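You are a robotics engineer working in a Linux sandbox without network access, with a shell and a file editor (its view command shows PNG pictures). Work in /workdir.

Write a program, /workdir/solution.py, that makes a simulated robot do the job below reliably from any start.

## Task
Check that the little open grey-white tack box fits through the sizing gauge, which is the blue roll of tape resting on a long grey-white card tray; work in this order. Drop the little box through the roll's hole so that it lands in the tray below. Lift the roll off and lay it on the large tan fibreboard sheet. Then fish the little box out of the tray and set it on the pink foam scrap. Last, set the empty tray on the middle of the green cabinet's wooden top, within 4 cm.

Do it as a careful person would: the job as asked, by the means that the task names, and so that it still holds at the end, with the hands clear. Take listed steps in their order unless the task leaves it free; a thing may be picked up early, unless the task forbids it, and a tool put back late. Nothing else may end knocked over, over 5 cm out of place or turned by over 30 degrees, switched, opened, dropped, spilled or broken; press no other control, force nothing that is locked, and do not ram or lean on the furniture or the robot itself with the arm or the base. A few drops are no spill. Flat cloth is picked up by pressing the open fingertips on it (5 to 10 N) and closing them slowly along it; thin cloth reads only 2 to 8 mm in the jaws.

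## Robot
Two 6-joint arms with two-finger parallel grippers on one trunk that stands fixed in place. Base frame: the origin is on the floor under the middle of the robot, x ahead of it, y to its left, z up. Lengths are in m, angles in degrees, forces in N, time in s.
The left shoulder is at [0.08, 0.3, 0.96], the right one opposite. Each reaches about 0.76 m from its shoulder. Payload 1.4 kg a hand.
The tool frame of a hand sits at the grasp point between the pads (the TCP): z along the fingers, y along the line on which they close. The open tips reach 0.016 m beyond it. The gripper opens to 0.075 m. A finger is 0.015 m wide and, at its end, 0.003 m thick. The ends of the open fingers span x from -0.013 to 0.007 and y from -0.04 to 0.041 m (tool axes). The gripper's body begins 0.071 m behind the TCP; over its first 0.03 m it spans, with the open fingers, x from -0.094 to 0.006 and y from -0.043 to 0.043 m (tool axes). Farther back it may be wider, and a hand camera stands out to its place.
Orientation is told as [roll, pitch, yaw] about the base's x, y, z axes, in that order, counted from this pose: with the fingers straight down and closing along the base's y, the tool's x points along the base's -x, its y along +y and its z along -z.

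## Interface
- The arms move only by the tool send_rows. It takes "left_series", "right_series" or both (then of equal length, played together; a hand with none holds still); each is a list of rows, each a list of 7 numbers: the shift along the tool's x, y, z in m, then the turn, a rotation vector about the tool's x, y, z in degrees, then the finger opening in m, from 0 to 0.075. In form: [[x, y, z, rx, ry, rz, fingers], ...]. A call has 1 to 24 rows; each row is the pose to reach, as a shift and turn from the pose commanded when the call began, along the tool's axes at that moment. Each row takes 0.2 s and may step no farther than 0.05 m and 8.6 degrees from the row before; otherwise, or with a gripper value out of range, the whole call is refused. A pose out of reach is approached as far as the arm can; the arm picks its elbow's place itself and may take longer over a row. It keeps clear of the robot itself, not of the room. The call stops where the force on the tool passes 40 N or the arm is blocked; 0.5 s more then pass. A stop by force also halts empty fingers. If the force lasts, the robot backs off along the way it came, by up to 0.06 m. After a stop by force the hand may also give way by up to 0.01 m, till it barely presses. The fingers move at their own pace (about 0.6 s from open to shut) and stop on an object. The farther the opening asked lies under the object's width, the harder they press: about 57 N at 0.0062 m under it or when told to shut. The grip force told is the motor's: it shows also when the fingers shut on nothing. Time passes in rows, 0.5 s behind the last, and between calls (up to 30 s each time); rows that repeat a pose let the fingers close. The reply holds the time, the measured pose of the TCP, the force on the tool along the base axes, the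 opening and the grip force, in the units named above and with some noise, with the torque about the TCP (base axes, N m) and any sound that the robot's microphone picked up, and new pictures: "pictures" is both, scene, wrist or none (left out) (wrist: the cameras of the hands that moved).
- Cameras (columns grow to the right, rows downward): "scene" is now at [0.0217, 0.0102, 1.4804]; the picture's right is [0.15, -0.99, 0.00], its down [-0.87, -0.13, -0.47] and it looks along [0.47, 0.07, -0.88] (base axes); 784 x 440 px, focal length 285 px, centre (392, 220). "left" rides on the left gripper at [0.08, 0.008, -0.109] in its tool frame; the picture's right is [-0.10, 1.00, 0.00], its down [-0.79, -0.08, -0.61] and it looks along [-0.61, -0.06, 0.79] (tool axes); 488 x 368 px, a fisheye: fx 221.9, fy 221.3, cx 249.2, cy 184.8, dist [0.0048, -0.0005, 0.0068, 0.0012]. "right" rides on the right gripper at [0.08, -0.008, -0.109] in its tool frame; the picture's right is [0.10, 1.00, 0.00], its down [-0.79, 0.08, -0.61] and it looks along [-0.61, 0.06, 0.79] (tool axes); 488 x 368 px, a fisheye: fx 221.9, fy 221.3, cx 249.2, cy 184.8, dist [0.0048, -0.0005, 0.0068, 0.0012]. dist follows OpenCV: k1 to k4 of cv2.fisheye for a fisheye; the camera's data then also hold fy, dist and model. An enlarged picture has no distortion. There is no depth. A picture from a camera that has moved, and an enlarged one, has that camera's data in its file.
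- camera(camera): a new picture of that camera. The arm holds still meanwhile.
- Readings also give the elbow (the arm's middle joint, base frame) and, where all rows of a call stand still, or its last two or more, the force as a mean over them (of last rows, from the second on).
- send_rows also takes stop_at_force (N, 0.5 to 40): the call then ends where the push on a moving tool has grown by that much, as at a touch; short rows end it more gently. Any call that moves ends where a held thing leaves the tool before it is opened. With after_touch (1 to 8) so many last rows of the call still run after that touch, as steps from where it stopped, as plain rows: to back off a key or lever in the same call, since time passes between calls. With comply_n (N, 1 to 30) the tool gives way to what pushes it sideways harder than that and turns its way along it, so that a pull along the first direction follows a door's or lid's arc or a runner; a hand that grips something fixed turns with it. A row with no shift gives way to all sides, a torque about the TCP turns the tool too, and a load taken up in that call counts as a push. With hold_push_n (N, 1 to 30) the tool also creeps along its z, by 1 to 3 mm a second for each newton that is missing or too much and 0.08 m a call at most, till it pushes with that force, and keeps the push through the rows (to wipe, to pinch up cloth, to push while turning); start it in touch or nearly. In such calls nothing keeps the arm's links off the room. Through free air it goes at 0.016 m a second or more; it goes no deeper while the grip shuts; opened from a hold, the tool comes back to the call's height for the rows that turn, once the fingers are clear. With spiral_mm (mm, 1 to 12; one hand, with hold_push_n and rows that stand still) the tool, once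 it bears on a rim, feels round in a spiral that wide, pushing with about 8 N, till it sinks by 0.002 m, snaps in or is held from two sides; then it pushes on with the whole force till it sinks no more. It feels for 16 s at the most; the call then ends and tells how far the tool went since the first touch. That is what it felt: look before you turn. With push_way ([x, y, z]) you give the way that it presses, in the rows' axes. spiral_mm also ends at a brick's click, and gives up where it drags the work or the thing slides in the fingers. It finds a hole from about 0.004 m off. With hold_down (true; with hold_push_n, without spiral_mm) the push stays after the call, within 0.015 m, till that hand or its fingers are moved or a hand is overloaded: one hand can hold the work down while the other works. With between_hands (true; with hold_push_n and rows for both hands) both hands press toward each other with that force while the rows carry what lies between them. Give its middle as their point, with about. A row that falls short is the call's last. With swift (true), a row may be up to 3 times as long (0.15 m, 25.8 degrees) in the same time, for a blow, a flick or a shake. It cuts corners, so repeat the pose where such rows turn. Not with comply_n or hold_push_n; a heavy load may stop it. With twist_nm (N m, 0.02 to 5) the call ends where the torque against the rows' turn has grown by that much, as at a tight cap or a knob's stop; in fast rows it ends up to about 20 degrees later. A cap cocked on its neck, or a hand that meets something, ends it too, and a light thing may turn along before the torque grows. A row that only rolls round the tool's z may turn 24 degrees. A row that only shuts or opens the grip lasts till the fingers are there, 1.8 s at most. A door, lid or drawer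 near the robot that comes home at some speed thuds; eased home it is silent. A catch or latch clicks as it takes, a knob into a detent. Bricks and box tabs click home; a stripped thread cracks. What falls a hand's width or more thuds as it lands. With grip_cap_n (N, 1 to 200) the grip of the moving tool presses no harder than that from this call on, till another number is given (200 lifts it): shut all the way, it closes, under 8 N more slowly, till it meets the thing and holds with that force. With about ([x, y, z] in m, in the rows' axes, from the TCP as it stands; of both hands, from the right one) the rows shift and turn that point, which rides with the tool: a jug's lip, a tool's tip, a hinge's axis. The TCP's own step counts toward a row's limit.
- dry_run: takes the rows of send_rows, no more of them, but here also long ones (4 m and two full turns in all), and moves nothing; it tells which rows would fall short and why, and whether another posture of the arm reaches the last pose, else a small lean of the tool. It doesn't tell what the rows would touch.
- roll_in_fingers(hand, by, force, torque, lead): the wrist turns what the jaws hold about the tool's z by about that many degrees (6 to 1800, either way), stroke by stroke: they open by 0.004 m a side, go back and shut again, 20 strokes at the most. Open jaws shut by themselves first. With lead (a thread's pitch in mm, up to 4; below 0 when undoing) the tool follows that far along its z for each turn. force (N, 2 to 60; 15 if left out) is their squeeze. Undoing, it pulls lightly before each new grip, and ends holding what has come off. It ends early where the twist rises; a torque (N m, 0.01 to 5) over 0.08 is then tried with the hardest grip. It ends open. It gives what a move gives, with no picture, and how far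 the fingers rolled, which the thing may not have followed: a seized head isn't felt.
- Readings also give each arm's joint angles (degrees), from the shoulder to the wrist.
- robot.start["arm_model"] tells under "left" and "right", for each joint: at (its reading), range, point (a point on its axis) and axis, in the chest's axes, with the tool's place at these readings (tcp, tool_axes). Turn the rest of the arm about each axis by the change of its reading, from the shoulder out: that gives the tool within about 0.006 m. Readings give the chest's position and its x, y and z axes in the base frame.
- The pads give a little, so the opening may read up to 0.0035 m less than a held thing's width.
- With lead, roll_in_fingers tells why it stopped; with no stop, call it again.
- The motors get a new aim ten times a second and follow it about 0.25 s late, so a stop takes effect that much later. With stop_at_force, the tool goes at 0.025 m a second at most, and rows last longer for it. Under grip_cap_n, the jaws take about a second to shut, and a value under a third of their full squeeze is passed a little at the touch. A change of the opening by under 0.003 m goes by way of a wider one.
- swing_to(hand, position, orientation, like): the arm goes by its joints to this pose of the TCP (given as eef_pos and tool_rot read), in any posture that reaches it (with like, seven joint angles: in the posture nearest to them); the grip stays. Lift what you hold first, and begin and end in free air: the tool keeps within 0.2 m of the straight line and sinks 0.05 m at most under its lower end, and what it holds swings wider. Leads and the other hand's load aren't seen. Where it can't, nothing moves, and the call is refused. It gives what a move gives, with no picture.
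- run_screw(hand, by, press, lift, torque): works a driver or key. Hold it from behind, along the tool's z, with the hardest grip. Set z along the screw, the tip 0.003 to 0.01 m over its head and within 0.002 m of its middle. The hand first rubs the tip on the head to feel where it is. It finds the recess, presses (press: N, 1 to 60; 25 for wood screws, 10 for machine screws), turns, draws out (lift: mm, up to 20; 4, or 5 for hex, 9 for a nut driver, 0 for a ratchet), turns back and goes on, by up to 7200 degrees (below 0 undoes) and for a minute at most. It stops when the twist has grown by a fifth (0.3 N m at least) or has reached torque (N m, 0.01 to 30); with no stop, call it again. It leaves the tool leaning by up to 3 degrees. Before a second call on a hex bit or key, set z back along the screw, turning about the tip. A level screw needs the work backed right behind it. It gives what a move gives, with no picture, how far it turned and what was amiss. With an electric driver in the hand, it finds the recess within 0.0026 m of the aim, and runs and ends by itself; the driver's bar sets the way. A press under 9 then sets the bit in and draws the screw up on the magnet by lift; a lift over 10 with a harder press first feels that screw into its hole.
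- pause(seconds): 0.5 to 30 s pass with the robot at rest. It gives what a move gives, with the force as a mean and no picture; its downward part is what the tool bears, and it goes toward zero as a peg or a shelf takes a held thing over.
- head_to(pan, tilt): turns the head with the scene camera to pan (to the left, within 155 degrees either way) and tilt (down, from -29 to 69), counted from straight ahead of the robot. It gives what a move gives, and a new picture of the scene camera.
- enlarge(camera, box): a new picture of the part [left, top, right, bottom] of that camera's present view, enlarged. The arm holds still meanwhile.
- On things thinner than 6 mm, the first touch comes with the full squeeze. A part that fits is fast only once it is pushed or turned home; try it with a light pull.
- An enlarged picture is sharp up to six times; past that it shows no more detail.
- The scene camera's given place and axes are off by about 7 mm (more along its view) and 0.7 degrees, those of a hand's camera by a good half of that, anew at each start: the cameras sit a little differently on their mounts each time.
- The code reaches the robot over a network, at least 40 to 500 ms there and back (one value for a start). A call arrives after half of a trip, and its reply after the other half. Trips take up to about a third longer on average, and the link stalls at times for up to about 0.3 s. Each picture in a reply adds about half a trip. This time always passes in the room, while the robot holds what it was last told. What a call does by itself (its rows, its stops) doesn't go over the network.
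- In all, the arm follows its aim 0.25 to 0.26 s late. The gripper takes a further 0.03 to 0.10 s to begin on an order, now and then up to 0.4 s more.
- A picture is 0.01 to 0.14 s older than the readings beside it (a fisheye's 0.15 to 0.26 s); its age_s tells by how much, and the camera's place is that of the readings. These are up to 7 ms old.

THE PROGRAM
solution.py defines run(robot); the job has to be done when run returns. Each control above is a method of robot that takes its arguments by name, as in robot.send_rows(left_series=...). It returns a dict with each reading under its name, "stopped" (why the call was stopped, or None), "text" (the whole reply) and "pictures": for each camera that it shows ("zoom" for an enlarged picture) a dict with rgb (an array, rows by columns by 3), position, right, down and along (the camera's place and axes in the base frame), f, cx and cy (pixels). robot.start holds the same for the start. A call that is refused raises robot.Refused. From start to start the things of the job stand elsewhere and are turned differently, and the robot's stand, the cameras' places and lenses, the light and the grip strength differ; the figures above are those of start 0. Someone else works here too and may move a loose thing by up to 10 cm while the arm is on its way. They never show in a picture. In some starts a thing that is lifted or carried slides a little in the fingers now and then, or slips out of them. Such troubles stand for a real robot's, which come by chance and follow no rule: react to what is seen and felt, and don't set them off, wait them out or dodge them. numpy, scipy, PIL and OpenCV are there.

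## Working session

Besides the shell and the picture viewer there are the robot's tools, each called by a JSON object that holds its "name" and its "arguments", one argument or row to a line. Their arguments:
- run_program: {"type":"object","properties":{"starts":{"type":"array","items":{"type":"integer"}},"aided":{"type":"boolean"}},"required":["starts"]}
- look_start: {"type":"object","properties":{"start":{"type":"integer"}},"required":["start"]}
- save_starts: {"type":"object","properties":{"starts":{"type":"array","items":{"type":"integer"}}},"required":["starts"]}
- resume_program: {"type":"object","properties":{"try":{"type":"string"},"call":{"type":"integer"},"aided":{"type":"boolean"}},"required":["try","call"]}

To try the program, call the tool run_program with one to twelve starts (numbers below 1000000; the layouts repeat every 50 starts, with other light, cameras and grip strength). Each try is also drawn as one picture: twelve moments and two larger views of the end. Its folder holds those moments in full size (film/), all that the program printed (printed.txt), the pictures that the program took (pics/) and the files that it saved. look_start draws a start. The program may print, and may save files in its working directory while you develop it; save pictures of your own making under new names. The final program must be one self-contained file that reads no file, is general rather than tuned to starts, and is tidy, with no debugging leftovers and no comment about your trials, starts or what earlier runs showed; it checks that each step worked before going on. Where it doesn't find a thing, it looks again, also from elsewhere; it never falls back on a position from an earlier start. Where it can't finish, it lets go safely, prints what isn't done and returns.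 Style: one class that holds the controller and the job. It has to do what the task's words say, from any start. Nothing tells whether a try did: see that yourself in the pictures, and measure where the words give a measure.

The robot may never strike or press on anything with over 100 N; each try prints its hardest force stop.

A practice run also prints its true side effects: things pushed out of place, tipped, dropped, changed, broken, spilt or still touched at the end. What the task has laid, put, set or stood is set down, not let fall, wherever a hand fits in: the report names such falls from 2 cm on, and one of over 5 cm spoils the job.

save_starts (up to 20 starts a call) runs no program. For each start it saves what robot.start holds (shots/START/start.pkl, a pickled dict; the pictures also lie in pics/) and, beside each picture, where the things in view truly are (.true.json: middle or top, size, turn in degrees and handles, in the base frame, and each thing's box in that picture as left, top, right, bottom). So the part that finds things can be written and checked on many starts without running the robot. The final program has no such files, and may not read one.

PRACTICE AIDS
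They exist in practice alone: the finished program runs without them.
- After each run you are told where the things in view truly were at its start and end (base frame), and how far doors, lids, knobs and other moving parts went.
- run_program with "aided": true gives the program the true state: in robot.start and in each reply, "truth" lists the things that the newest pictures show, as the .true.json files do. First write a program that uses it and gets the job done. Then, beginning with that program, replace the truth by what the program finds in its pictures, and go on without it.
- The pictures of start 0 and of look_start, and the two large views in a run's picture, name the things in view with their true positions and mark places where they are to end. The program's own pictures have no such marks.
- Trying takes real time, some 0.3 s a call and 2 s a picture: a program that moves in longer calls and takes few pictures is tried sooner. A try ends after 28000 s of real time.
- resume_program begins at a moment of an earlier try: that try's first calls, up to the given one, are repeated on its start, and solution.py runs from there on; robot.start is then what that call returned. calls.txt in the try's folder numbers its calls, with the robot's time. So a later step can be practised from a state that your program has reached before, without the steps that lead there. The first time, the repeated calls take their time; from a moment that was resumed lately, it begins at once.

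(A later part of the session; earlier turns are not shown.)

```bash
cd /workdir; wc -l dev/main.py; awk 'length>120{print FILENAME": "FNR": "length}' dev/main.py; sed -n 1,330p dev/main.py
```

```text
1326 dev/main.py
dev/main.py: 821: 121
dev/main.py: 949: 121
"""Gauge the tack box through the tape roll, then put roll, box and tray in their places.

The head camera surveys the cabinet top before and after every step.  Close to a
thing, the hand camera fits that thing's edge model, which tells where the hand
truly is.  Grasp and set-down are planned together, for reach and clearance.
Lengths are in metres, angles in degrees, poses are 4 x 4 matrices in the base frame.
"""
import itertools

import cv2
import numpy as np
from scipy.spatial.transform import Rotation

# The things.  A solid's frame lies in its middle, with z toward its opening.
TOP_Z = 0.87
FLAT = 0.002
SIZE = {"box": np.array([0.050, 0.036, 0.016]), "tray": np.array([0.135, 0.075, 0.030]),
        "roll": np.array([0.112, 0.112, 0.025]), "top": np.array([0.601, 0.580, 0.041])}
WALL = {"box": 0.0015, "tray": 0.0026, "roll": 0.0165}
TAPER = {"box": 0.001, "tray": 0.0068, "top": 0.0}
FLARE = {"box": 0.0, "tray": 11.0}
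ROUNDING = {"box": 0.002, "tray": 0.004, "top": 0.0}
TRAY_FLOOR = 0.004
CORE_RADIUS = 0.0425
UNREST = {"box": (0.012, 8.0), "tray": (0.003, 0.7), "roll": (0.02, 4.0)}
MARGIN = {"sheet": 0.03, "foam": 0.01}
SOLIDS = ("roll", "tray", "box")
FLATS = ("sheet", "foam")
CORNERS = np.array(list(itertools.product((-0.5, 0.5), repeat=3)))

# The robot.  Hand measures are in the tool frame.
SIDE = {"left": 1.0, "right": -1.0}
DOWN = np.diag([-1.0, 1.0, -1.0])
UP = np.array([0.0, 0.0, 1.0])
TIP = np.array([0.0, 0.0, 0.016])
PIVOT = 0.6 * TIP
CAMERA = np.array([0.088, 0.0, -0.119])
CAMERA_RADIUS = 0.017
OPEN = 0.075
TAUT, EASY = 0.002, 0.012
NO_BIAS = (np.zeros(3), np.eye(3))
TILTS = np.r_[-30.0:46.0:4.0, 46.0:69.0:2.0]

# The plan view of the room on which colours and flat things are mapped.
CELL = 0.002
MAP_ORIGIN = np.array([0.1, -0.7])
MAP_SHAPE = (700, 575)

# How brightness, warmth and pinkness (rows) rise and fall (columns) outward across an edge.
EDGES = {"rim": [[0, 1], [2, 0], [2, 0]], "cavity": [[1, 0], [0, 0], [0, 0]],
         "foot": [[0.7, 0.7], [2, 0], [2, 0]], "tape": [[0, 0], [0.3, 0], [0, 0]],
         "core": [[0, 0], [0, 0.3], [0, 0]], "foam": [[0, 0], [0, 0], [0, 4]],
         "sheet": [[0, 0], [0, 1.5], [0, 0]], "top": [[0, 0.5], [0, 2], [0, 0]],
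         "finger": [[0.5, 0], [0, 0], [0, 0]]}
EDGE_KIND = {name: index for index, name in enumerate(EDGES)}
EDGE_GAIN = np.array(list(EDGES.values()), np.float32)


def pose(position, rotation=np.eye(3)):
    """Pose matrix, or a stack of them."""
    position = np.asarray(position, float)
    result = np.zeros(np.broadcast_shapes(position.shape[:-1], rotation.shape[:-2]) + (4, 4))
    result[..., :3, :3], result[..., :3, 3], result[..., 3, 3] = rotation, position, 1.0
    return result


def turn(axis, degrees):
    """Rotation matrix about one base axis, or a stack of them."""
    vector = np.multiply.outer(degrees, np.eye(3)["xyz".index(axis)])
    return Rotation.from_rotvec(vector, degrees=True).as_matrix()


def twist(rotation):
    return Rotation.from_matrix(rotation).as_rotvec(degrees=True)


def unit(vectors):
    return vectors / (np.linalg.norm(vectors, axis=-1, keepdims=True) + 1e-12)


def carry_points(frame, points):
    return points @ np.swapaxes(frame[..., :3, :3], -1, -2) + frame[..., None, :3, 3]


def local_points(frame, points):
    return (points - frame[..., None, :3, 3]) @ frame[..., :3, :3]


def shifted(frame, offset):
    return pose(frame[..., :3, 3] + offset, frame[..., :3, :3])


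def levelled(rotation):
    """The nearest rotation that rests on a face."""
    axis = np.abs(rotation[2]).argmax()
    return Rotation.align_vectors([UP], [rotation[:, axis] * np.sign(rotation[2, axis])])[0].as_matrix() @ rotation


def lean(rotation):
    return np.degrees(np.arccos(min(1.0, np.abs(rotation[2]).max())))


def shortfall(value, wanted):
    """A cost that grows from 0 to 1 as a value falls from what is wanted to nothing."""
    return np.maximum(1 - value / wanted, 0) ** 2


def project(picture, points):
    """Pixels of base-frame points."""
    d = (points - picture["position"]) @ np.array([picture["right"], picture["down"], picture["along"]]).T
    if picture.get("model") == "fisheye":
        radius = np.hypot(d[..., 0], d[..., 1]) + 1e-12
        angle = np.arctan2(radius, d[..., 2])
        gain = angle * np.polyval([*picture["dist"][::-1], 1.0], angle ** 2) / radius
    else:
        gain = 1.0 / np.maximum(d[..., 2], 1e-3)
    return np.stack([picture["cx"] + picture["f"] * gain * d[..., 0],
                     picture["cy"] + picture.get("fy", picture["f"]) * gain * d[..., 1]], -1)


def rays(picture, pixels):
    """Lines of sight through pixels of a picture without distortion."""
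    flat = (pixels - [picture["cx"], picture["cy"]]) / picture["f"]
    return flat @ np.array([picture["right"], picture["down"]]) + picture["along"]


def moved_camera(picture, motion):
    axes = {key: motion[:3, :3] @ picture[key] for key in ("right", "down", "along")}
    return {**picture, **axes, "position": motion[:3, :3] @ picture["position"] + motion[:3, 3]}


def sample(image, pixels):
    pixels = pixels.astype(np.float32)
    return cv2.remap(image, pixels[..., 0], pixels[..., 1], cv2.INTER_LINEAR, borderMode=cv2.BORDER_REPLICATE)


def in_picture(picture, pixels):
    return ((pixels >= 0) & (pixels <= np.array(picture["rgb"].shape[1::-1]) - 1)).all(-1)


def colours(rgb, blur):
    """Brightness, warmth and pinkness as logarithms, so that light and colour cast only add offsets."""
    red, green, blue = np.moveaxis(np.log(cv2.GaussianBlur(rgb.astype(np.float32), (0, 0), blur) + 12), 2, 0)
    return np.dstack([(red + green + blue) / 3, red - blue, (red + blue) / 2 - green])


def edge_response(slope, gain):
    return (np.maximum(slope, 0) * gain[..., 0] + np.maximum(-slope, 0) * gain[..., 1]).sum(-1)


def cells(points):
    return (points[..., :2] - MAP_ORIGIN) / CELL


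def line(start, end, spacing):
    count = max(2, int(np.linalg.norm(end - start) / spacing))
    return np.linspace(start, end, count + 2)[1:-1]


def circle(count):
    angle = np.linspace(0, 2 * np.pi, count, endpoint=False)
    return np.c_[np.cos(angle), np.sin(angle), np.zeros(count)]


class Gauger:
    """The controller of both arms and the job."""

    def __init__(self, robot):
        self.robot = robot
        self.reading = robot.start
        self.aim = {hand: self.read_pose(hand) for hand in SIDE}
        self.trim = {hand: np.zeros(3) for hand in SIDE}
        self.bias = dict.fromkeys(SIDE, NO_BIAS)
        self.sure_bias = dict.fromkeys(SIDE, NO_BIAS)
        self.gap = {hand: OPEN for hand in SIDE}
        self.lens = {hand: moved_camera(robot.start["pictures"][hand], np.linalg.inv(self.aim[hand]))
                     for hand in SIDE}
        self.mount = {}
        self.parked = set()
        self.head = None
        self.head_fix = np.eye(4)
        self.things = {}
        self.outline = {}
        self.held = None
        self.missed = []
        self.relayed = False
        self.slipped = False
        self.overturned = False
        self.box_dropped = False
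        self.shell = {name: self.shell_points(name) for name in SOLIDS}
        columns, rows = np.meshgrid(np.arange(MAP_SHAPE[1]), np.arange(MAP_SHAPE[0]))
        self.floor_plan = np.dstack([MAP_ORIGIN[0] + CELL * columns, MAP_ORIGIN[1] + CELL * rows,
                                     np.full(MAP_SHAPE, TOP_Z + FLAT)])

    # ------------------------------------------------------------------ shapes

    @staticmethod
    def shell_points(name):
        """Points along a solid's edges, for clearance tests."""
        half = SIZE[name] / 2
        if name == "roll":
            return np.vstack([circle(72) * radius + UP * half[2] * side
                              for radius in (half[0], half[0] - WALL[name]) for side in (-1, 1)])
        inner = half - [WALL[name], WALL[name], 0]
        points = [CORNERS * 2 * half]
        for a, b in itertools.combinations(CORNERS * 2, 2):
            if (a != b).sum() == 1:
                points.append(line(a * half, b * half, 0.004))
                if a[2] == b[2] == 1:
                    points.append(line(a * inner, b * inner, 0.004))
        return np.vstack(points)

    @staticmethod
    def solid_distance(name, points, hollow=True):
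        """Roughly how far points in a solid's frame lie outside its material."""
        beyond = np.abs(points) - SIZE[name] / 2
        if name == "roll":
            sideways = np.hypot(points[..., 0], points[..., 1]) - SIZE[name][0] / 2
            cavity = -sideways - WALL[name]
        else:
            sideways = beyond[..., :2].max(-1)
            cavity = np.minimum(-sideways, points[..., 2] + SIZE[name][2] / 2) - WALL[name]
        outside = np.maximum(sideways, beyond[..., 2])
        return np.maximum(outside, cavity) if hollow else outside

    @staticmethod
    def hand_distance(points, gap, hollow=True):
        """Roughly how far points in the tool frame lie outside the hand; unless hollow, its jaws count as filled."""
        x, aside, back = points[..., 0], np.abs(points[..., 1]) - gap / 2, TIP[2] - points[..., 2]
        finger = np.maximum.reduce([-back, back - 0.09, x - 0.007, (-x - 0.007 - 0.85 * back) * 0.76,
                                    (aside - 0.003 - 0.28 * back) * 0.96])
        if hollow:
            finger = np.maximum(finger, -aside)
        body = np.maximum.reduce([x - 0.007, -0.094 - x, np.abs(points[..., 1]) - 0.07, 0.08 - back])
        return np.minimum(finger, body)

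    def edges(self, name, eye):
        """The edges of a model that show from an eye in its frame: points, tangents, outward ways, kinds."""
        if name in FLATS:
            points = self.outline[name]
            tangents = unit(np.roll(points, -1, 0) - np.roll(points, 1, 0))
            return points, tangents, np.cross(tangents, UP), np.full(len(points), EDGE_KIND[name])
        if name == "roll":
            radius, _, height = SIZE[name] / 2
            out = circle(72)
            top = UP * height * np.sign(eye[2])
            tape = out * radius + np.where((out @ eye > radius)[:, None], -top, top)
            out = np.vstack([out, out])
            kinds = np.repeat([EDGE_KIND["tape"], EDGE_KIND["core"]], 72)
            return np.vstack([tape, out[:72] * CORE_RADIUS + top]), np.cross(UP, out), out, kinds
        pieces = self.finger_edges(name) if name in SIDE else self.block_edges(name, eye)
        rows = [(point, unit(end - start), out, EDGE_KIND[kind])
                for start, end, out, kind, spacing in pieces for point in line(start, end, spacing)]
        return tuple(np.array(column) for column in zip(*rows))

    @staticmethod
    def block_edges(name, eye):
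        half = SIZE[name] / 2
        spacing = half[0] / 9
        foot = half - [TAPER[name], TAPER[name], 0]
        facing = lambda axis, sign: eye[axis] * sign > half[axis]
        for a, b in itertools.combinations(CORNERS * 2, 2):
            if (a != b).sum() != 1:
                continue
            out = (a + b) / 2
            first, second = np.flatnonzero(out)
            start, end = (corner * (half if corner[2] > 0 else foot) for corner in (a, b))
            if not out[2]:
                aside = unit(np.cross(UP, eye - start))
                start, end = (p + ROUNDING[name] * (aside * np.sign(aside @ out) - out) for p in (start, end))
            if facing(first, out[first]) != facing(second, out[second]) and (out[2] or abs(unit(eye)[2]) < 0.8):
                kind = "top" if name == "top" else "rim" if out[2] > 0 and facing(2, 1) else "foot"
                yield start, end, out, kind, spacing
            if name != "top" and out[2] > 0 and facing(2, 1):
                inner = half - [WALL[name], WALL[name], 0]
                yield a * inner, b * inner, out * [1, 1, 0], "cavity", spacing

    def finger_edges(self, hand):
        """The outline of both fingertips as the hand's own camera sees it, about the point between them."""
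        back = [(0.0062, 0.0034, -0.0015), (0.0062, 0.0060, -0.0140), (0.0062, 0.0082, -0.0260)]
        pad = [(0.0030, -0.0001, 0.0), (-0.0070, 0.0, -0.0005), (-0.0220, 0.0002, -0.0180)]
        for side in (-1, 1):
            place = lambda p: np.array([p[0], side * (p[1] + self.reading[hand + "_finger_gap"] / 2), p[2]])
            for chain, way in ((back, side), (pad, -side)):
                for a, b in zip(chain, chain[1:]):
                    yield place(a), place(b), np.array([0.0, way, 0.0]), "finger", 0.0012
            yield place((0.0065, 0.0005, 0.0)), place((0.0065, 0.0028, 0.0)), UP, "finger", 0.0004

    def radius(self, name):
        if name in FLATS:
            return np.linalg.norm(self.outline[name], axis=1).max()
        return 0.045 if name in SIDE else np.linalg.norm(SIZE[name]) / 2 * (0.75 if name == "roll" else 1.0)

    def height(self, name):
        """The level of a solid's highest point."""
        return carry_points(self.things[name], self.shell[name])[:, 2].max()

    def depth_map(self, name):
        """How far each cell of the plan view lies inside a flat thing or the top; below zero outside it."""
        outline = self.outline[name] if name in FLATS else CORNERS[[1, 3, 7, 5]] * SIZE[name]
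        mask = np.zeros(MAP_SHAPE, np.uint8)
        cv2.fillPoly(mask, [np.round(cells(carry_points(self.things[name], outline))).astype(np.int32)], 1)
        inside, outside = (cv2.distanceTransform(m, cv2.DIST_L2, 5) for m in (mask, 1 - mask))
        return (inside - outside) * CELL

    @staticmethod
    def on_map(plan, points):
        index = np.clip(np.round(cells(points)).astype(int), 0, np.array(MAP_SHAPE[::-1]) - 1)
        return plan[index[..., 1], index[..., 0]]

    # ------------------------------------------------------------ model fitting

    def visible(self, name, points, picture):
        """Which points of a thing are hidden neither by another solid nor by the hand that looks."""
        steps = np.arange(0.004, 0.24 if name in FLATS else 0.12, 0.002)[:, None]
        sight = (points[:, None] + unit(picture["position"] - points)[:, None] * steps).reshape(-1, 3)
        hidden = np.zeros(len(sight), bool)
        if name not in SIDE:
            for other in SOLIDS:
                if other != name and other in self.things:
                    hidden |= self.solid_distance(other, local_points(self.things[other], sight)) < 0.001
            if "tool" in picture:
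                hidden |= self.hand_distance(local_points(picture["tool"], sight), picture["gap"]) < 0.001
        return ~hidden.reshape(len(points), -1).any(1) & in_picture(picture, project(picture, points))

    def seen_edges(self, name, frame, picture, view):
        """A model's visible edge points, with their pixels and outward normals in a view, and their share."""
        points, tangents, outward, kinds = self.edges(name, local_points(frame, picture["position"][None])[0])
        keep = self.visible(name, carry_points(frame, points), picture)
        pixels, ahead, outside = (project(view, carry_points(frame, points[keep] + 1e-4 * way))
```

```bash
cd /workdir; sed -n 330,680p dev/main.py
```

```text
        pixels, ahead, outside = (project(view, carry_points(frame, points[keep] + 1e-4 * way))
                                  for way in (0.0, tangents[keep], outward[keep]))
        normals = unit(ahead - pixels)[:, ::-1] * [-1, 1]
        normals *= np.sign((normals * (outside - pixels)).sum(1))[:, None]
        return points[keep], pixels, normals, kinds[keep], keep.mean()

    @staticmethod
    def facing_view(picture, centre, half_width, scale):
        """The picture redrawn as a camera would see it that looks straight at a point; scale in pixels a metre."""
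        distance = np.linalg.norm(centre - picture["position"])
        along = unit(centre - picture["position"])
        right = unit(np.cross(picture["down"], along))
        view = {"position": picture["position"], "right": right, "down": np.cross(along, right), "along": along}
        native = np.linalg.norm(project(picture, centre + 1e-3 * right) - project(picture, centre)) * 1e3
        scale = min(scale, 1.2 * native)
        middle = int(half_width * scale) + 12
        view.update(f=scale * distance, cx=middle, cy=middle)
        grid = np.dstack(np.meshgrid(np.arange(2 * middle + 1), np.arange(2 * middle + 1)))
        source = colours(picture["rgb"], max(0.8, 0.6 * native / scale))
        view["colours"] = sample(source, project(picture, picture["position"] + rays(view, grid)))
        return view

    def search(self, name, picture, guesses, reach):
        """The likeliest few poses among neighbouring guesses, each slid over the picture by up to reach."""
        centre, radius = guesses[0][:3, 3], self.radius(name)
        distance = np.linalg.norm(centre - picture["position"])
        view = self.facing_view(picture, centre, 1.4 * radius + reach, 40 / radius)
        down, across = np.gradient(view["colours"], axis=(0, 1))
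        span = int(reach * view["f"] / distance) + 1
        maps, found = {}, []
        for guess in guesses:
            _, pixels, normals, kinds, _ = self.seen_edges(name, guess, picture, view)
            ways = np.round(np.arctan2(normals[:, 1], normals[:, 0]) * 8 / np.pi).astype(int) % 16
            total = np.zeros((2 * span + 1, 2 * span + 1), np.float32)
            for (u, v), key in zip(np.clip(np.round(pixels).astype(int), 0, len(down) - 1), zip(kinds, ways)):
                if key not in maps:
                    angle = key[1] * np.pi / 8
                    response = edge_response(across * np.cos(angle) + down * np.sin(angle), EDGE_GAIN[key[0]])
                    strength = np.minimum(response / 0.08, 1).astype(np.float32)
                    maps[key] = np.pad(0.7 * cv2.dilate(strength, np.ones((3, 3))) + 0.3 * strength, span)
                total += maps[key][v:v + 2 * span + 1, u:u + 2 * span + 1]
            v, u = np.unravel_index(total.argmax(), total.shape)
            slide = ((u - span) * view["right"] + (v - span) * view["down"]) / view["f"]
            found.append((total.max() / (len(pixels) + 10),
                          shifted(guess, slide * np.linalg.norm(guess[:3, 3] - view["position"]))))
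        return [frame for _, frame in sorted(found, key=lambda pair: -pair[0])[:4]]

    @staticmethod
    def snap(view, pixels, normals, kinds, span):
        """The best edge within span pixels along each normal, and how clear it is."""
        steps = np.arange(-span - 1, span + 2)
        profile = sample(view["colours"], pixels[:, None] + steps[:, None] * normals[:, None])
        response = edge_response((profile[:, 2:] - profile[:, :-2]) / 2, EDGE_GAIN[kinds][:, None])
        steps = steps[1:-1]
        best = np.clip((response * np.exp(-0.5 * (steps / span) ** 2)).argmax(1), 1, len(steps) - 2)
        before, peak, after = (response[np.arange(len(best)), best + k] for k in (-1, 0, 1))
        offset = steps[best] + np.clip(0.5 * (after - before) / np.maximum(2 * peak - before - after, 1e-6), -1, 1)
        return pixels + offset[:, None] * normals, np.clip((peak - 0.008) / 0.02, 0, 1)

    def refine(self, name, picture, frame, prior, spread, axes=np.eye(3)):
        """Draw a pose onto the picture's edges, held to a prior by a spread along and about some axes.

        Gives the pose and the share of its edges that were found.
        """
        radius = self.radius(name)
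        view = self.facing_view(picture, frame[:3, 3], 1.5 * radius, max(600, 110 / radius))
        nudge = lambda f, d: pose(f[:3, 3] + d[:3], Rotation.from_rotvec(d[3:], degrees=True).as_matrix() @ f[:3, :3])
        axes = np.kron(np.eye(2), axes)
        stiffness = axes / np.square(spread) @ axes.T
        probe = np.array([1e-5] * 3 + [1e-2] * 3)
        for span in (10, 8, 6, 4, 3, 3):
            points, pixels, normals, kinds, share = self.seen_edges(name, frame, picture, view)
            if share < 0.15:
                return frame, 0.0
            targets, clarity = self.snap(view, pixels, normals, kinds, span)
            miss = lambda f: ((project(view, carry_points(f, points)) - targets) * normals).sum(1)
            for _ in range(2):
                error = miss(frame)
                slope = np.stack([miss(nudge(frame, step)) - error for step in np.diag(probe)], 1) / probe
                weight = clarity / (1 + (4 * error / span) ** 2) / 4
                offset = np.r_[frame[:3, 3] - prior[:3, 3], twist(frame[:3, :3] @ prior[:3, :3].T)]
                frame = nudge(frame, -np.linalg.solve(slope.T @ (slope * weight[:, None]) + stiffness,
                                                      slope.T @ (weight * error) + stiffness @ offset))
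        return frame, (clarity * (np.abs(miss(frame)) < 1.5)).sum() / (len(points) + 5)

    def fit(self, name, picture, guess, reach, spread, yaws=(0,), depths=(0,)):
        """Find a model near a guess.  spread: how far its height (m) and its lean (degrees) may be off."""
        sight = unit(guess[:3, 3] - picture["position"])
        guesses = [pose(guess[:3, 3] + sight * depth, turn("z", yaw) @ guess[:3, :3])
                   for depth in depths for yaw in ((0,) if name == "roll" else yaws)]
        spread = [0.05, 0.05, spread[0], spread[1], spread[1], 0.01 if name == "roll" else 30]
        fits = [self.refine(name, picture, start, pose([*start[:2, 3], guess[2, 3]], start[:3, :3]), spread)
                for start in self.search(name, picture, guesses, reach)]
        return max(fits, key=lambda pair: pair[1])

    # ------------------------------------------------------------------ pictures

    def picture(self, camera, centre=None, radius=0.0):
        """A new picture with its camera in the true place, enlarged about a point if one is given."""
        if camera == "scene":
            whole, fix = self.head, self.head_fix
        else:
            read, true = self.read_pose(camera), self.hand_pose(camera)
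            whole = moved_camera(self.lens[camera], read)
            fix = true @ pose(self.mount.get(camera, np.zeros(3))) @ np.linalg.inv(read)
        frame = np.array(whole["rgb"].shape[1::-1])
        low, high = np.zeros(2), frame
        if centre is not None:
            axes = np.array([whole["right"], whole["down"], whole["along"]])
            pixels = project(moved_camera(whole, fix), centre + radius * np.vstack([axes, -axes]))
            low, high = np.clip(pixels.min(0), 0, frame - 20), np.clip(pixels.max(0), 20, frame)
        if (high - low).min() < 20 or (high - low).max() > 0.55 * frame[0] and camera != "scene" or centre is None:
            result = self.robot.camera(camera=camera)["pictures"][camera]
        else:
            box = [int(value) for value in (*low, *high)]
            result = self.robot.enlarge(camera=camera, box=box)["pictures"]["zoom"]
        result = moved_camera(result, fix)
        if camera != "scene":
            result.update(tool=true, gap=self.reading[camera + "_finger_gap"])
        return result

    def colour_masks(self, picture):
        """Plan-view masks of the things' colours, judged against the wood in the same picture."""
        pixels = project(picture, self.floor_plan)
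        plan = sample(colours(picture["rgb"], 0.8), pixels)
        shown = in_picture(picture, pixels)
        if "top" in self.things:
            depth = self.depth_map("top")
            bare, region = shown & (depth > 0), shown & (depth > -0.04)
        else:
            tape = self.blobs(shown & (plan[..., 1] < np.median(plan[..., 1][shown]) - 0.45), 0.003)
            if not tape:
                return {}
            bare, region = shown & (np.linalg.norm(self.floor_plan - tape[0][1], axis=2) < 0.16), shown
        if not bare.any():
            return {}
        bare &= plan[..., 0] > np.percentile(plan[..., 0][bare], 90) - 0.6
        bright, warm, pink = np.moveaxis(plan - np.median(plan[bare], axis=0), 2, 0)
        foam = (pink > 0.085) & (warm > -0.3) & (bright > -0.6)
        grey = (warm < -0.13) & (warm > -0.5) & (pink > -0.02) & ~foam & (bright > -0.7)
        masks = {"roll": warm < -0.55, "sheet": (warm > 0.17) & (bright > -0.9), "foam": foam,
                 "top": (warm > -0.11) & (bright > -0.55) & (pink > -0.04), "tray": grey, "box": grey}
        return {name: mask & region for name, mask in masks.items()}

    def blobs(self, mask, least_area):
        """The mask's patches with their middles, the largest first."""
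        mask = cv2.morphologyEx(mask.astype(np.uint8), cv2.MORPH_OPEN, np.ones((3, 3), np.uint8))
        count, labels, stats, middles = cv2.connectedComponentsWithStats(mask)
        order = sorted(range(1, count), key=lambda i: -stats[i, cv2.CC_STAT_AREA])
        return [(labels == i, np.array([*(MAP_ORIGIN + CELL * middles[i]), TOP_Z + FLAT]))
                for i in order if stats[i, cv2.CC_STAT_AREA] * CELL ** 2 >= least_area]

    @staticmethod
    def at_level(point, eye, level):
        """A point moved along its line of sight to a height."""
        return eye + (point - eye) * (level - eye[2]) / (point[2] - eye[2])

    def covered(self, picture, names, margin):
        """The cells of the plan view that these solids hide."""
        mask = np.zeros(MAP_SHAPE, np.uint8)
        for name in names:
            if name in self.things:
                points = carry_points(self.things[name], self.shell[name])
                shadow = [self.at_level(point, picture["position"], TOP_Z) for point in points[::3]]
                cv2.fillConvexPoly(mask, cv2.convexHull(np.round(cells(np.array(shadow))).astype(np.int32)), 1)
        return cv2.dilate(mask, np.ones((2 * int(margin / CELL) + 1,) * 2, np.uint8)) > 0

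    # -------------------------------------------------------------------- survey

    def turn_head(self, pan, tilt):
        """Aim the head, find the cabinet top, and correct the camera's place so that the top lies level."""
        self.head = self.robot.head_to(pan=pan, tilt=tilt)["pictures"]["scene"]
        masks = self.colour_masks(self.head)
        patches = self.blobs(masks["top"] | masks["sheet"], 0.1) if masks else []
        if not patches:
            return False
        middle, _, angle = cv2.minAreaRect(np.argwhere(patches[0][0])[:, ::-1].astype(np.float32))
        guess = pose([*(MAP_ORIGIN + CELL * np.array(middle)), TOP_Z - SIZE["top"][2] / 2], turn("z", angle))
        top, quality = self.fit("top", self.head, guess, 0.04, (0.008, 0.5), yaws=(-3, 0, 3, 87, 90, 93))
        if quality < 0.4:
            return False
        eye, level = self.head["position"], levelled(top[:3, :3])
        fix = level @ top[:3, :3].T
        middle = eye + fix @ (top[:3, 3] - eye)
        shift = self.head["along"] * (guess[2, 3] - middle[2]) / self.head["along"][2]
        self.things["top"] = pose(middle + shift, level)
        self.head_fix = pose(eye - fix @ eye + shift, fix)
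        return True

    def survey(self):
        """Park the hands and find everything with the head camera, trying other views for what does not show."""
        for hand in SIDE:
            self.park(hand)
        for name in SOLIDS + FLATS:
            self.things.pop(name, None)
        for attempt, (pan, tilt) in enumerate([(0, 52), (-15, 58), (15, 58), (0, 45)]):
            if attempt > 1:
                for hand in SIDE:
                    self.park(hand, aside=True)
            if (attempt or "top" not in self.things) and not self.turn_head(pan, tilt):
                continue
            overview = self.picture("scene", self.things["top"][:3, 3], 0.37)
            masks, close_ups = self.colour_masks(overview), []
            for name in SOLIDS + FLATS:
                if name in SOLIDS and name not in self.things:
                    self.find_solid(name, overview, masks[name], close_ups)
                elif name not in self.things:
                    self.find_flat(name, overview, masks[name])
            missing = set(SOLIDS + FLATS) - set(self.things)
            if not missing or missing == {"box"} and self.box_dropped and self.roll_on_tray():
                return

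    def find_solid(self, name, overview, mask, close_ups):
        """Check the places where a solid may be in enlarged pictures, and keep the pose that fits."""
        best, best_quality = None, 0.55 if name == "box" else 0.45
        for rest, place in itertools.product(self.rests(name), self.likely_places(name, overview, mask)):
            close_up = next((picture for centre, picture in close_ups
                             if np.linalg.norm((centre - place)[:2]) + self.radius(name) < 0.085), None)
            if close_up is None:
                close_up = self.picture("scene", place, 0.085)
                close_ups.append((place, close_up))
            yaws = np.arange(0, 180 if abs(rest[2, 2]) > 0.99 else 360, 10 if name == "box" else 6)
            frame, quality = self.fit(name, close_up, pose(place, rest), 0.03, UNREST[name], yaws)
            perched = name == "box" and place[2] > TOP_Z + SIZE["roll"][2]
            doubt = (0.0 if rest[2, 2] > 0.9 else 0.1 if rest[2, 2] > 0.8 else 0.2) + 0.15 * perched
            if quality - doubt > best_quality and self.supported(name, frame):
                if name == "box":
                    frame = self.open_side(frame, close_up, quality)
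                frame = self.resting(name, frame, overview["position"])
                if not (name == "box" and self.cuts_tray(frame)):
                    best, best_quality = frame, quality - doubt
            if best_quality > (0.74 if name == "box" and self.missed else 0.66):
                break
        if best is not None:
            self.things[name] = best

    @staticmethod
    def rests(name):
        """The ways in which a solid may lie, apart from its heading; upright comes first."""
        tumbled = {"box": [(180, 0), (90, 0), (90, 90), (60, 0), (60, 90), (30, 0), (30, 45), (30, 90), (30, 135)],
                   "roll": [(20, spin) for spin in range(0, 360, 45)], "tray": []}
        turns = [(turn("x", angle), turn("z", spin)) for angle, spin in [(0, 0), *tumbled[name]]]
        return [spin @ tip if name == "roll" else tip @ spin for tip, spin in turns]

    def likely_places(self, name, overview, mask):
        """Where to look for a solid: on patches of its colour, and on or in the solids already found."""
        half = SIZE[name][2] / 2
        mask = mask & ~self.covered(overview, SOLIDS, 0.004) & (self.depth_map("top") > -0.012)
        patches = self.blobs(mask, 0.0004 if name == "box" else 0.0025)
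        if name == "box":
            brightness = sample(colours(overview["rgb"], 0.8), project(overview, self.floor_plan))[..., 0]
            patches.sort(key=lambda patch: -np.percentile(brightness[patch[0]], 80))
        level = TOP_Z + half + 0.015 * (name == "roll")
        places = [self.at_level(middle, overview["position"], level) for _, middle in patches[:3]]
        if name == "tray" and self.roll_on_tray():
            places.insert(0, np.array([*self.things["roll"][:2, 3], TOP_Z + half]))
        if name == "box" and "tray" in self.things:
            inside = carry_points(self.things["tray"], np.array([[x, 0, -0.004] for x in (0, -0.035, 0.035)]))
            places = [*inside, *places] if self.box_dropped else [*places, *inside]
        if name == "box" and "roll" in self.things:
            places.extend([*self.things["roll"][:2, 3], self.height("roll") + half] + circle(6) * CORE_RADIUS)
        return places

    def open_side(self, frame, picture, quality):
        """A box fitted by its outline alone, turned over if the side toward the camera shows the rim."""
        if local_points(frame, picture["position"][None])[0, 2] > 0:
            return frame
        turned = frame @ pose(np.zeros(3), turn("x", 180))
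        rim_shows = self.refine("box", picture, turned, turned, [0.003] * 3 + [2.0] * 3)[1] > 0.8 * quality
        return turned if rim_shows else frame

    def supported(self, name, frame):
        """Whether a fitted pose lies over the top, at a height where the thing can rest."""
        bottom = carry_points(frame, self.shell[name])[:, 2].min() - TOP_Z
        return self.on_map(self.depth_map("top"), frame[:3, 3]) > -0.01 and -0.025 < bottom < 0.075

    def cuts_tray(self, frame):
        """Whether a box at this pose would pass through the tray's wall."""
        if "tray" not in self.things:
            return False
        points = local_points(self.things["tray"], carry_points(frame, self.shell["box"]))
        aside = (np.abs(points) - SIZE["tray"] / 2)[points[:, 2] < 0.01, :2].max(1)
        return (aside < -0.012).any() and (aside > 0.003).any()

    def resting(self, name, frame, eye):
        """A fitted pose put down, along its line of sight, on what lies under it."""
        rotation = levelled(frame[:3, :3]) if lean(frame[:3, :3]) < 8 else frame[:3, :3]
        drop = -(self.shell[name] @ rotation[2]).min()
        levels = [TOP_Z + FLAT * any(self.on_map(self.depth_map(flat), frame[:3, 3]) > 0
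                                     for flat in FLATS if flat in self.things)]
        if name == "roll":
            levels.append(TOP_Z + SIZE["tray"][2])
        if name == "box":
            for other in ("tray", "roll"):
                if other in self.things:
                    over = local_points(self.things[other], frame[None, :3, 3]) * [1, 1, 0]
                    if self.solid_distance(other, over, hollow=False)[0] < 0:
                        levels.append(self.height(other))
                        levels[0] += TRAY_FLOOR * (other == "tray")
        level = min(levels, key=lambda z: abs(z + drop - frame[2, 3]))
        if lean(rotation) > 1 and frame[2, 3] - drop > levels[0] + 0.01:
            return frame
        return pose(self.at_level(frame[:3, 3], eye, level + drop), rotation)

    def find_flat(self, name, overview, mask):
        """Trace a flat thing; where less of it shows than before, lay its known outline over what does."""
        hidden = self.covered(overview, SOLIDS, 0.004)
        patches = self.blobs(mask & ~hidden & (self.depth_map("top") > (-0.04 if name == "sheet" else -0.01)), 0.0003)
        if not patches:
            return
        patch = np.any([part for part, middle in patches if np.linalg.norm(middle - patches[0][1]) < 0.17], axis=0)
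        known = self.outline.get(name)
        if known is not None and patch.sum() * CELL ** 2 < 0.93 * cv2.contourArea(known[:, :2].astype(np.float32)):
            self.things[name] = self.overlay(name, patch, hidden)
        else:
            self.trace(name, overview, patch)

    def overlay(self, name, patch, hidden):
        """The pose at which a flat thing's outline covers most of a patch and least of what else shows."""
        half = int(self.radius(name) / CELL) + 1
        corner = np.round(np.argwhere(patch).mean(0)).astype(int)
        score = np.pad(np.where(patch, 1, hidden - 1.0).astype(np.float32), 2 * half)
        score = score[corner[0]:corner[0] + 4 * half + 1, corner[1]:corner[1] + 4 * half + 1]
        fits = []
        for rotation in turn("z", np.arange(0.0, 360.0, 3.0)):
            shape = np.zeros((2 * half + 1,) * 2, np.float32)
            cv2.fillPoly(shape, [np.round((self.outline[name] @ rotation.T)[:, :2] / CELL + half).astype(np.int32)], 1)
            _, best, _, place = cv2.minMaxLoc(cv2.matchTemplate(score, shape, cv2.TM_CCORR))
            middle = MAP_ORIGIN + CELL * (corner[::-1] + place - half)
            fits.append((best, pose([*middle, TOP_Z + FLAT], rotation)))
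        return max(fits, key=lambda pair: pair[0])[1]

    def trace(self, name, overview, patch):
        """Take a flat thing's outline from its patch, sharpened on the picture's edges."""
        contours = cv2.findContours(patch.astype(np.uint8), cv2.RETR_EXTERNAL, cv2.CHAIN_APPROX_NONE)[0]
        contour = contours[0] if len(contours) == 1 else cv2.convexHull(np.vstack(contours))
        ring = MAP_ORIGIN + CELL * contour[::-1 if cv2.contourArea(contour, True) < 0 else 1, 0]
        ring = np.vstack([ring, ring[:1]])
        along = np.r_[0, np.cumsum(np.linalg.norm(np.diff(ring, axis=0), axis=1))]
        marks = np.linspace(0, along[-1], 80, endpoint=False)
        points = np.c_[np.interp(marks, along, ring[:, 0]), np.interp(marks, along, ring[:, 1]),
                       np.full(len(marks), TOP_Z + FLAT)]
        outward = np.cross(unit(np.roll(points, -1, 0) - np.roll(points, 1, 0)), UP)
        pixels = project(overview, points)
        normals = unit(project(overview, points + 1e-4 * outward) - pixels)
        pixels, _ = self.snap({"colours": colours(overview["rgb"], 0.8)}, pixels, normals,
                              np.full(len(marks), EDGE_KIND[name]), 3)
        eye = overview["position"]
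        points = np.array([self.at_level(eye + ray, eye, TOP_Z + FLAT) for ray in rays(overview, pixels)])
        moments = cv2.moments(points[:, :2].astype(np.float32))
        middle = np.array([moments["m10"] / moments["m00"], moments["m01"] / moments["m00"], TOP_Z + FLAT])
```

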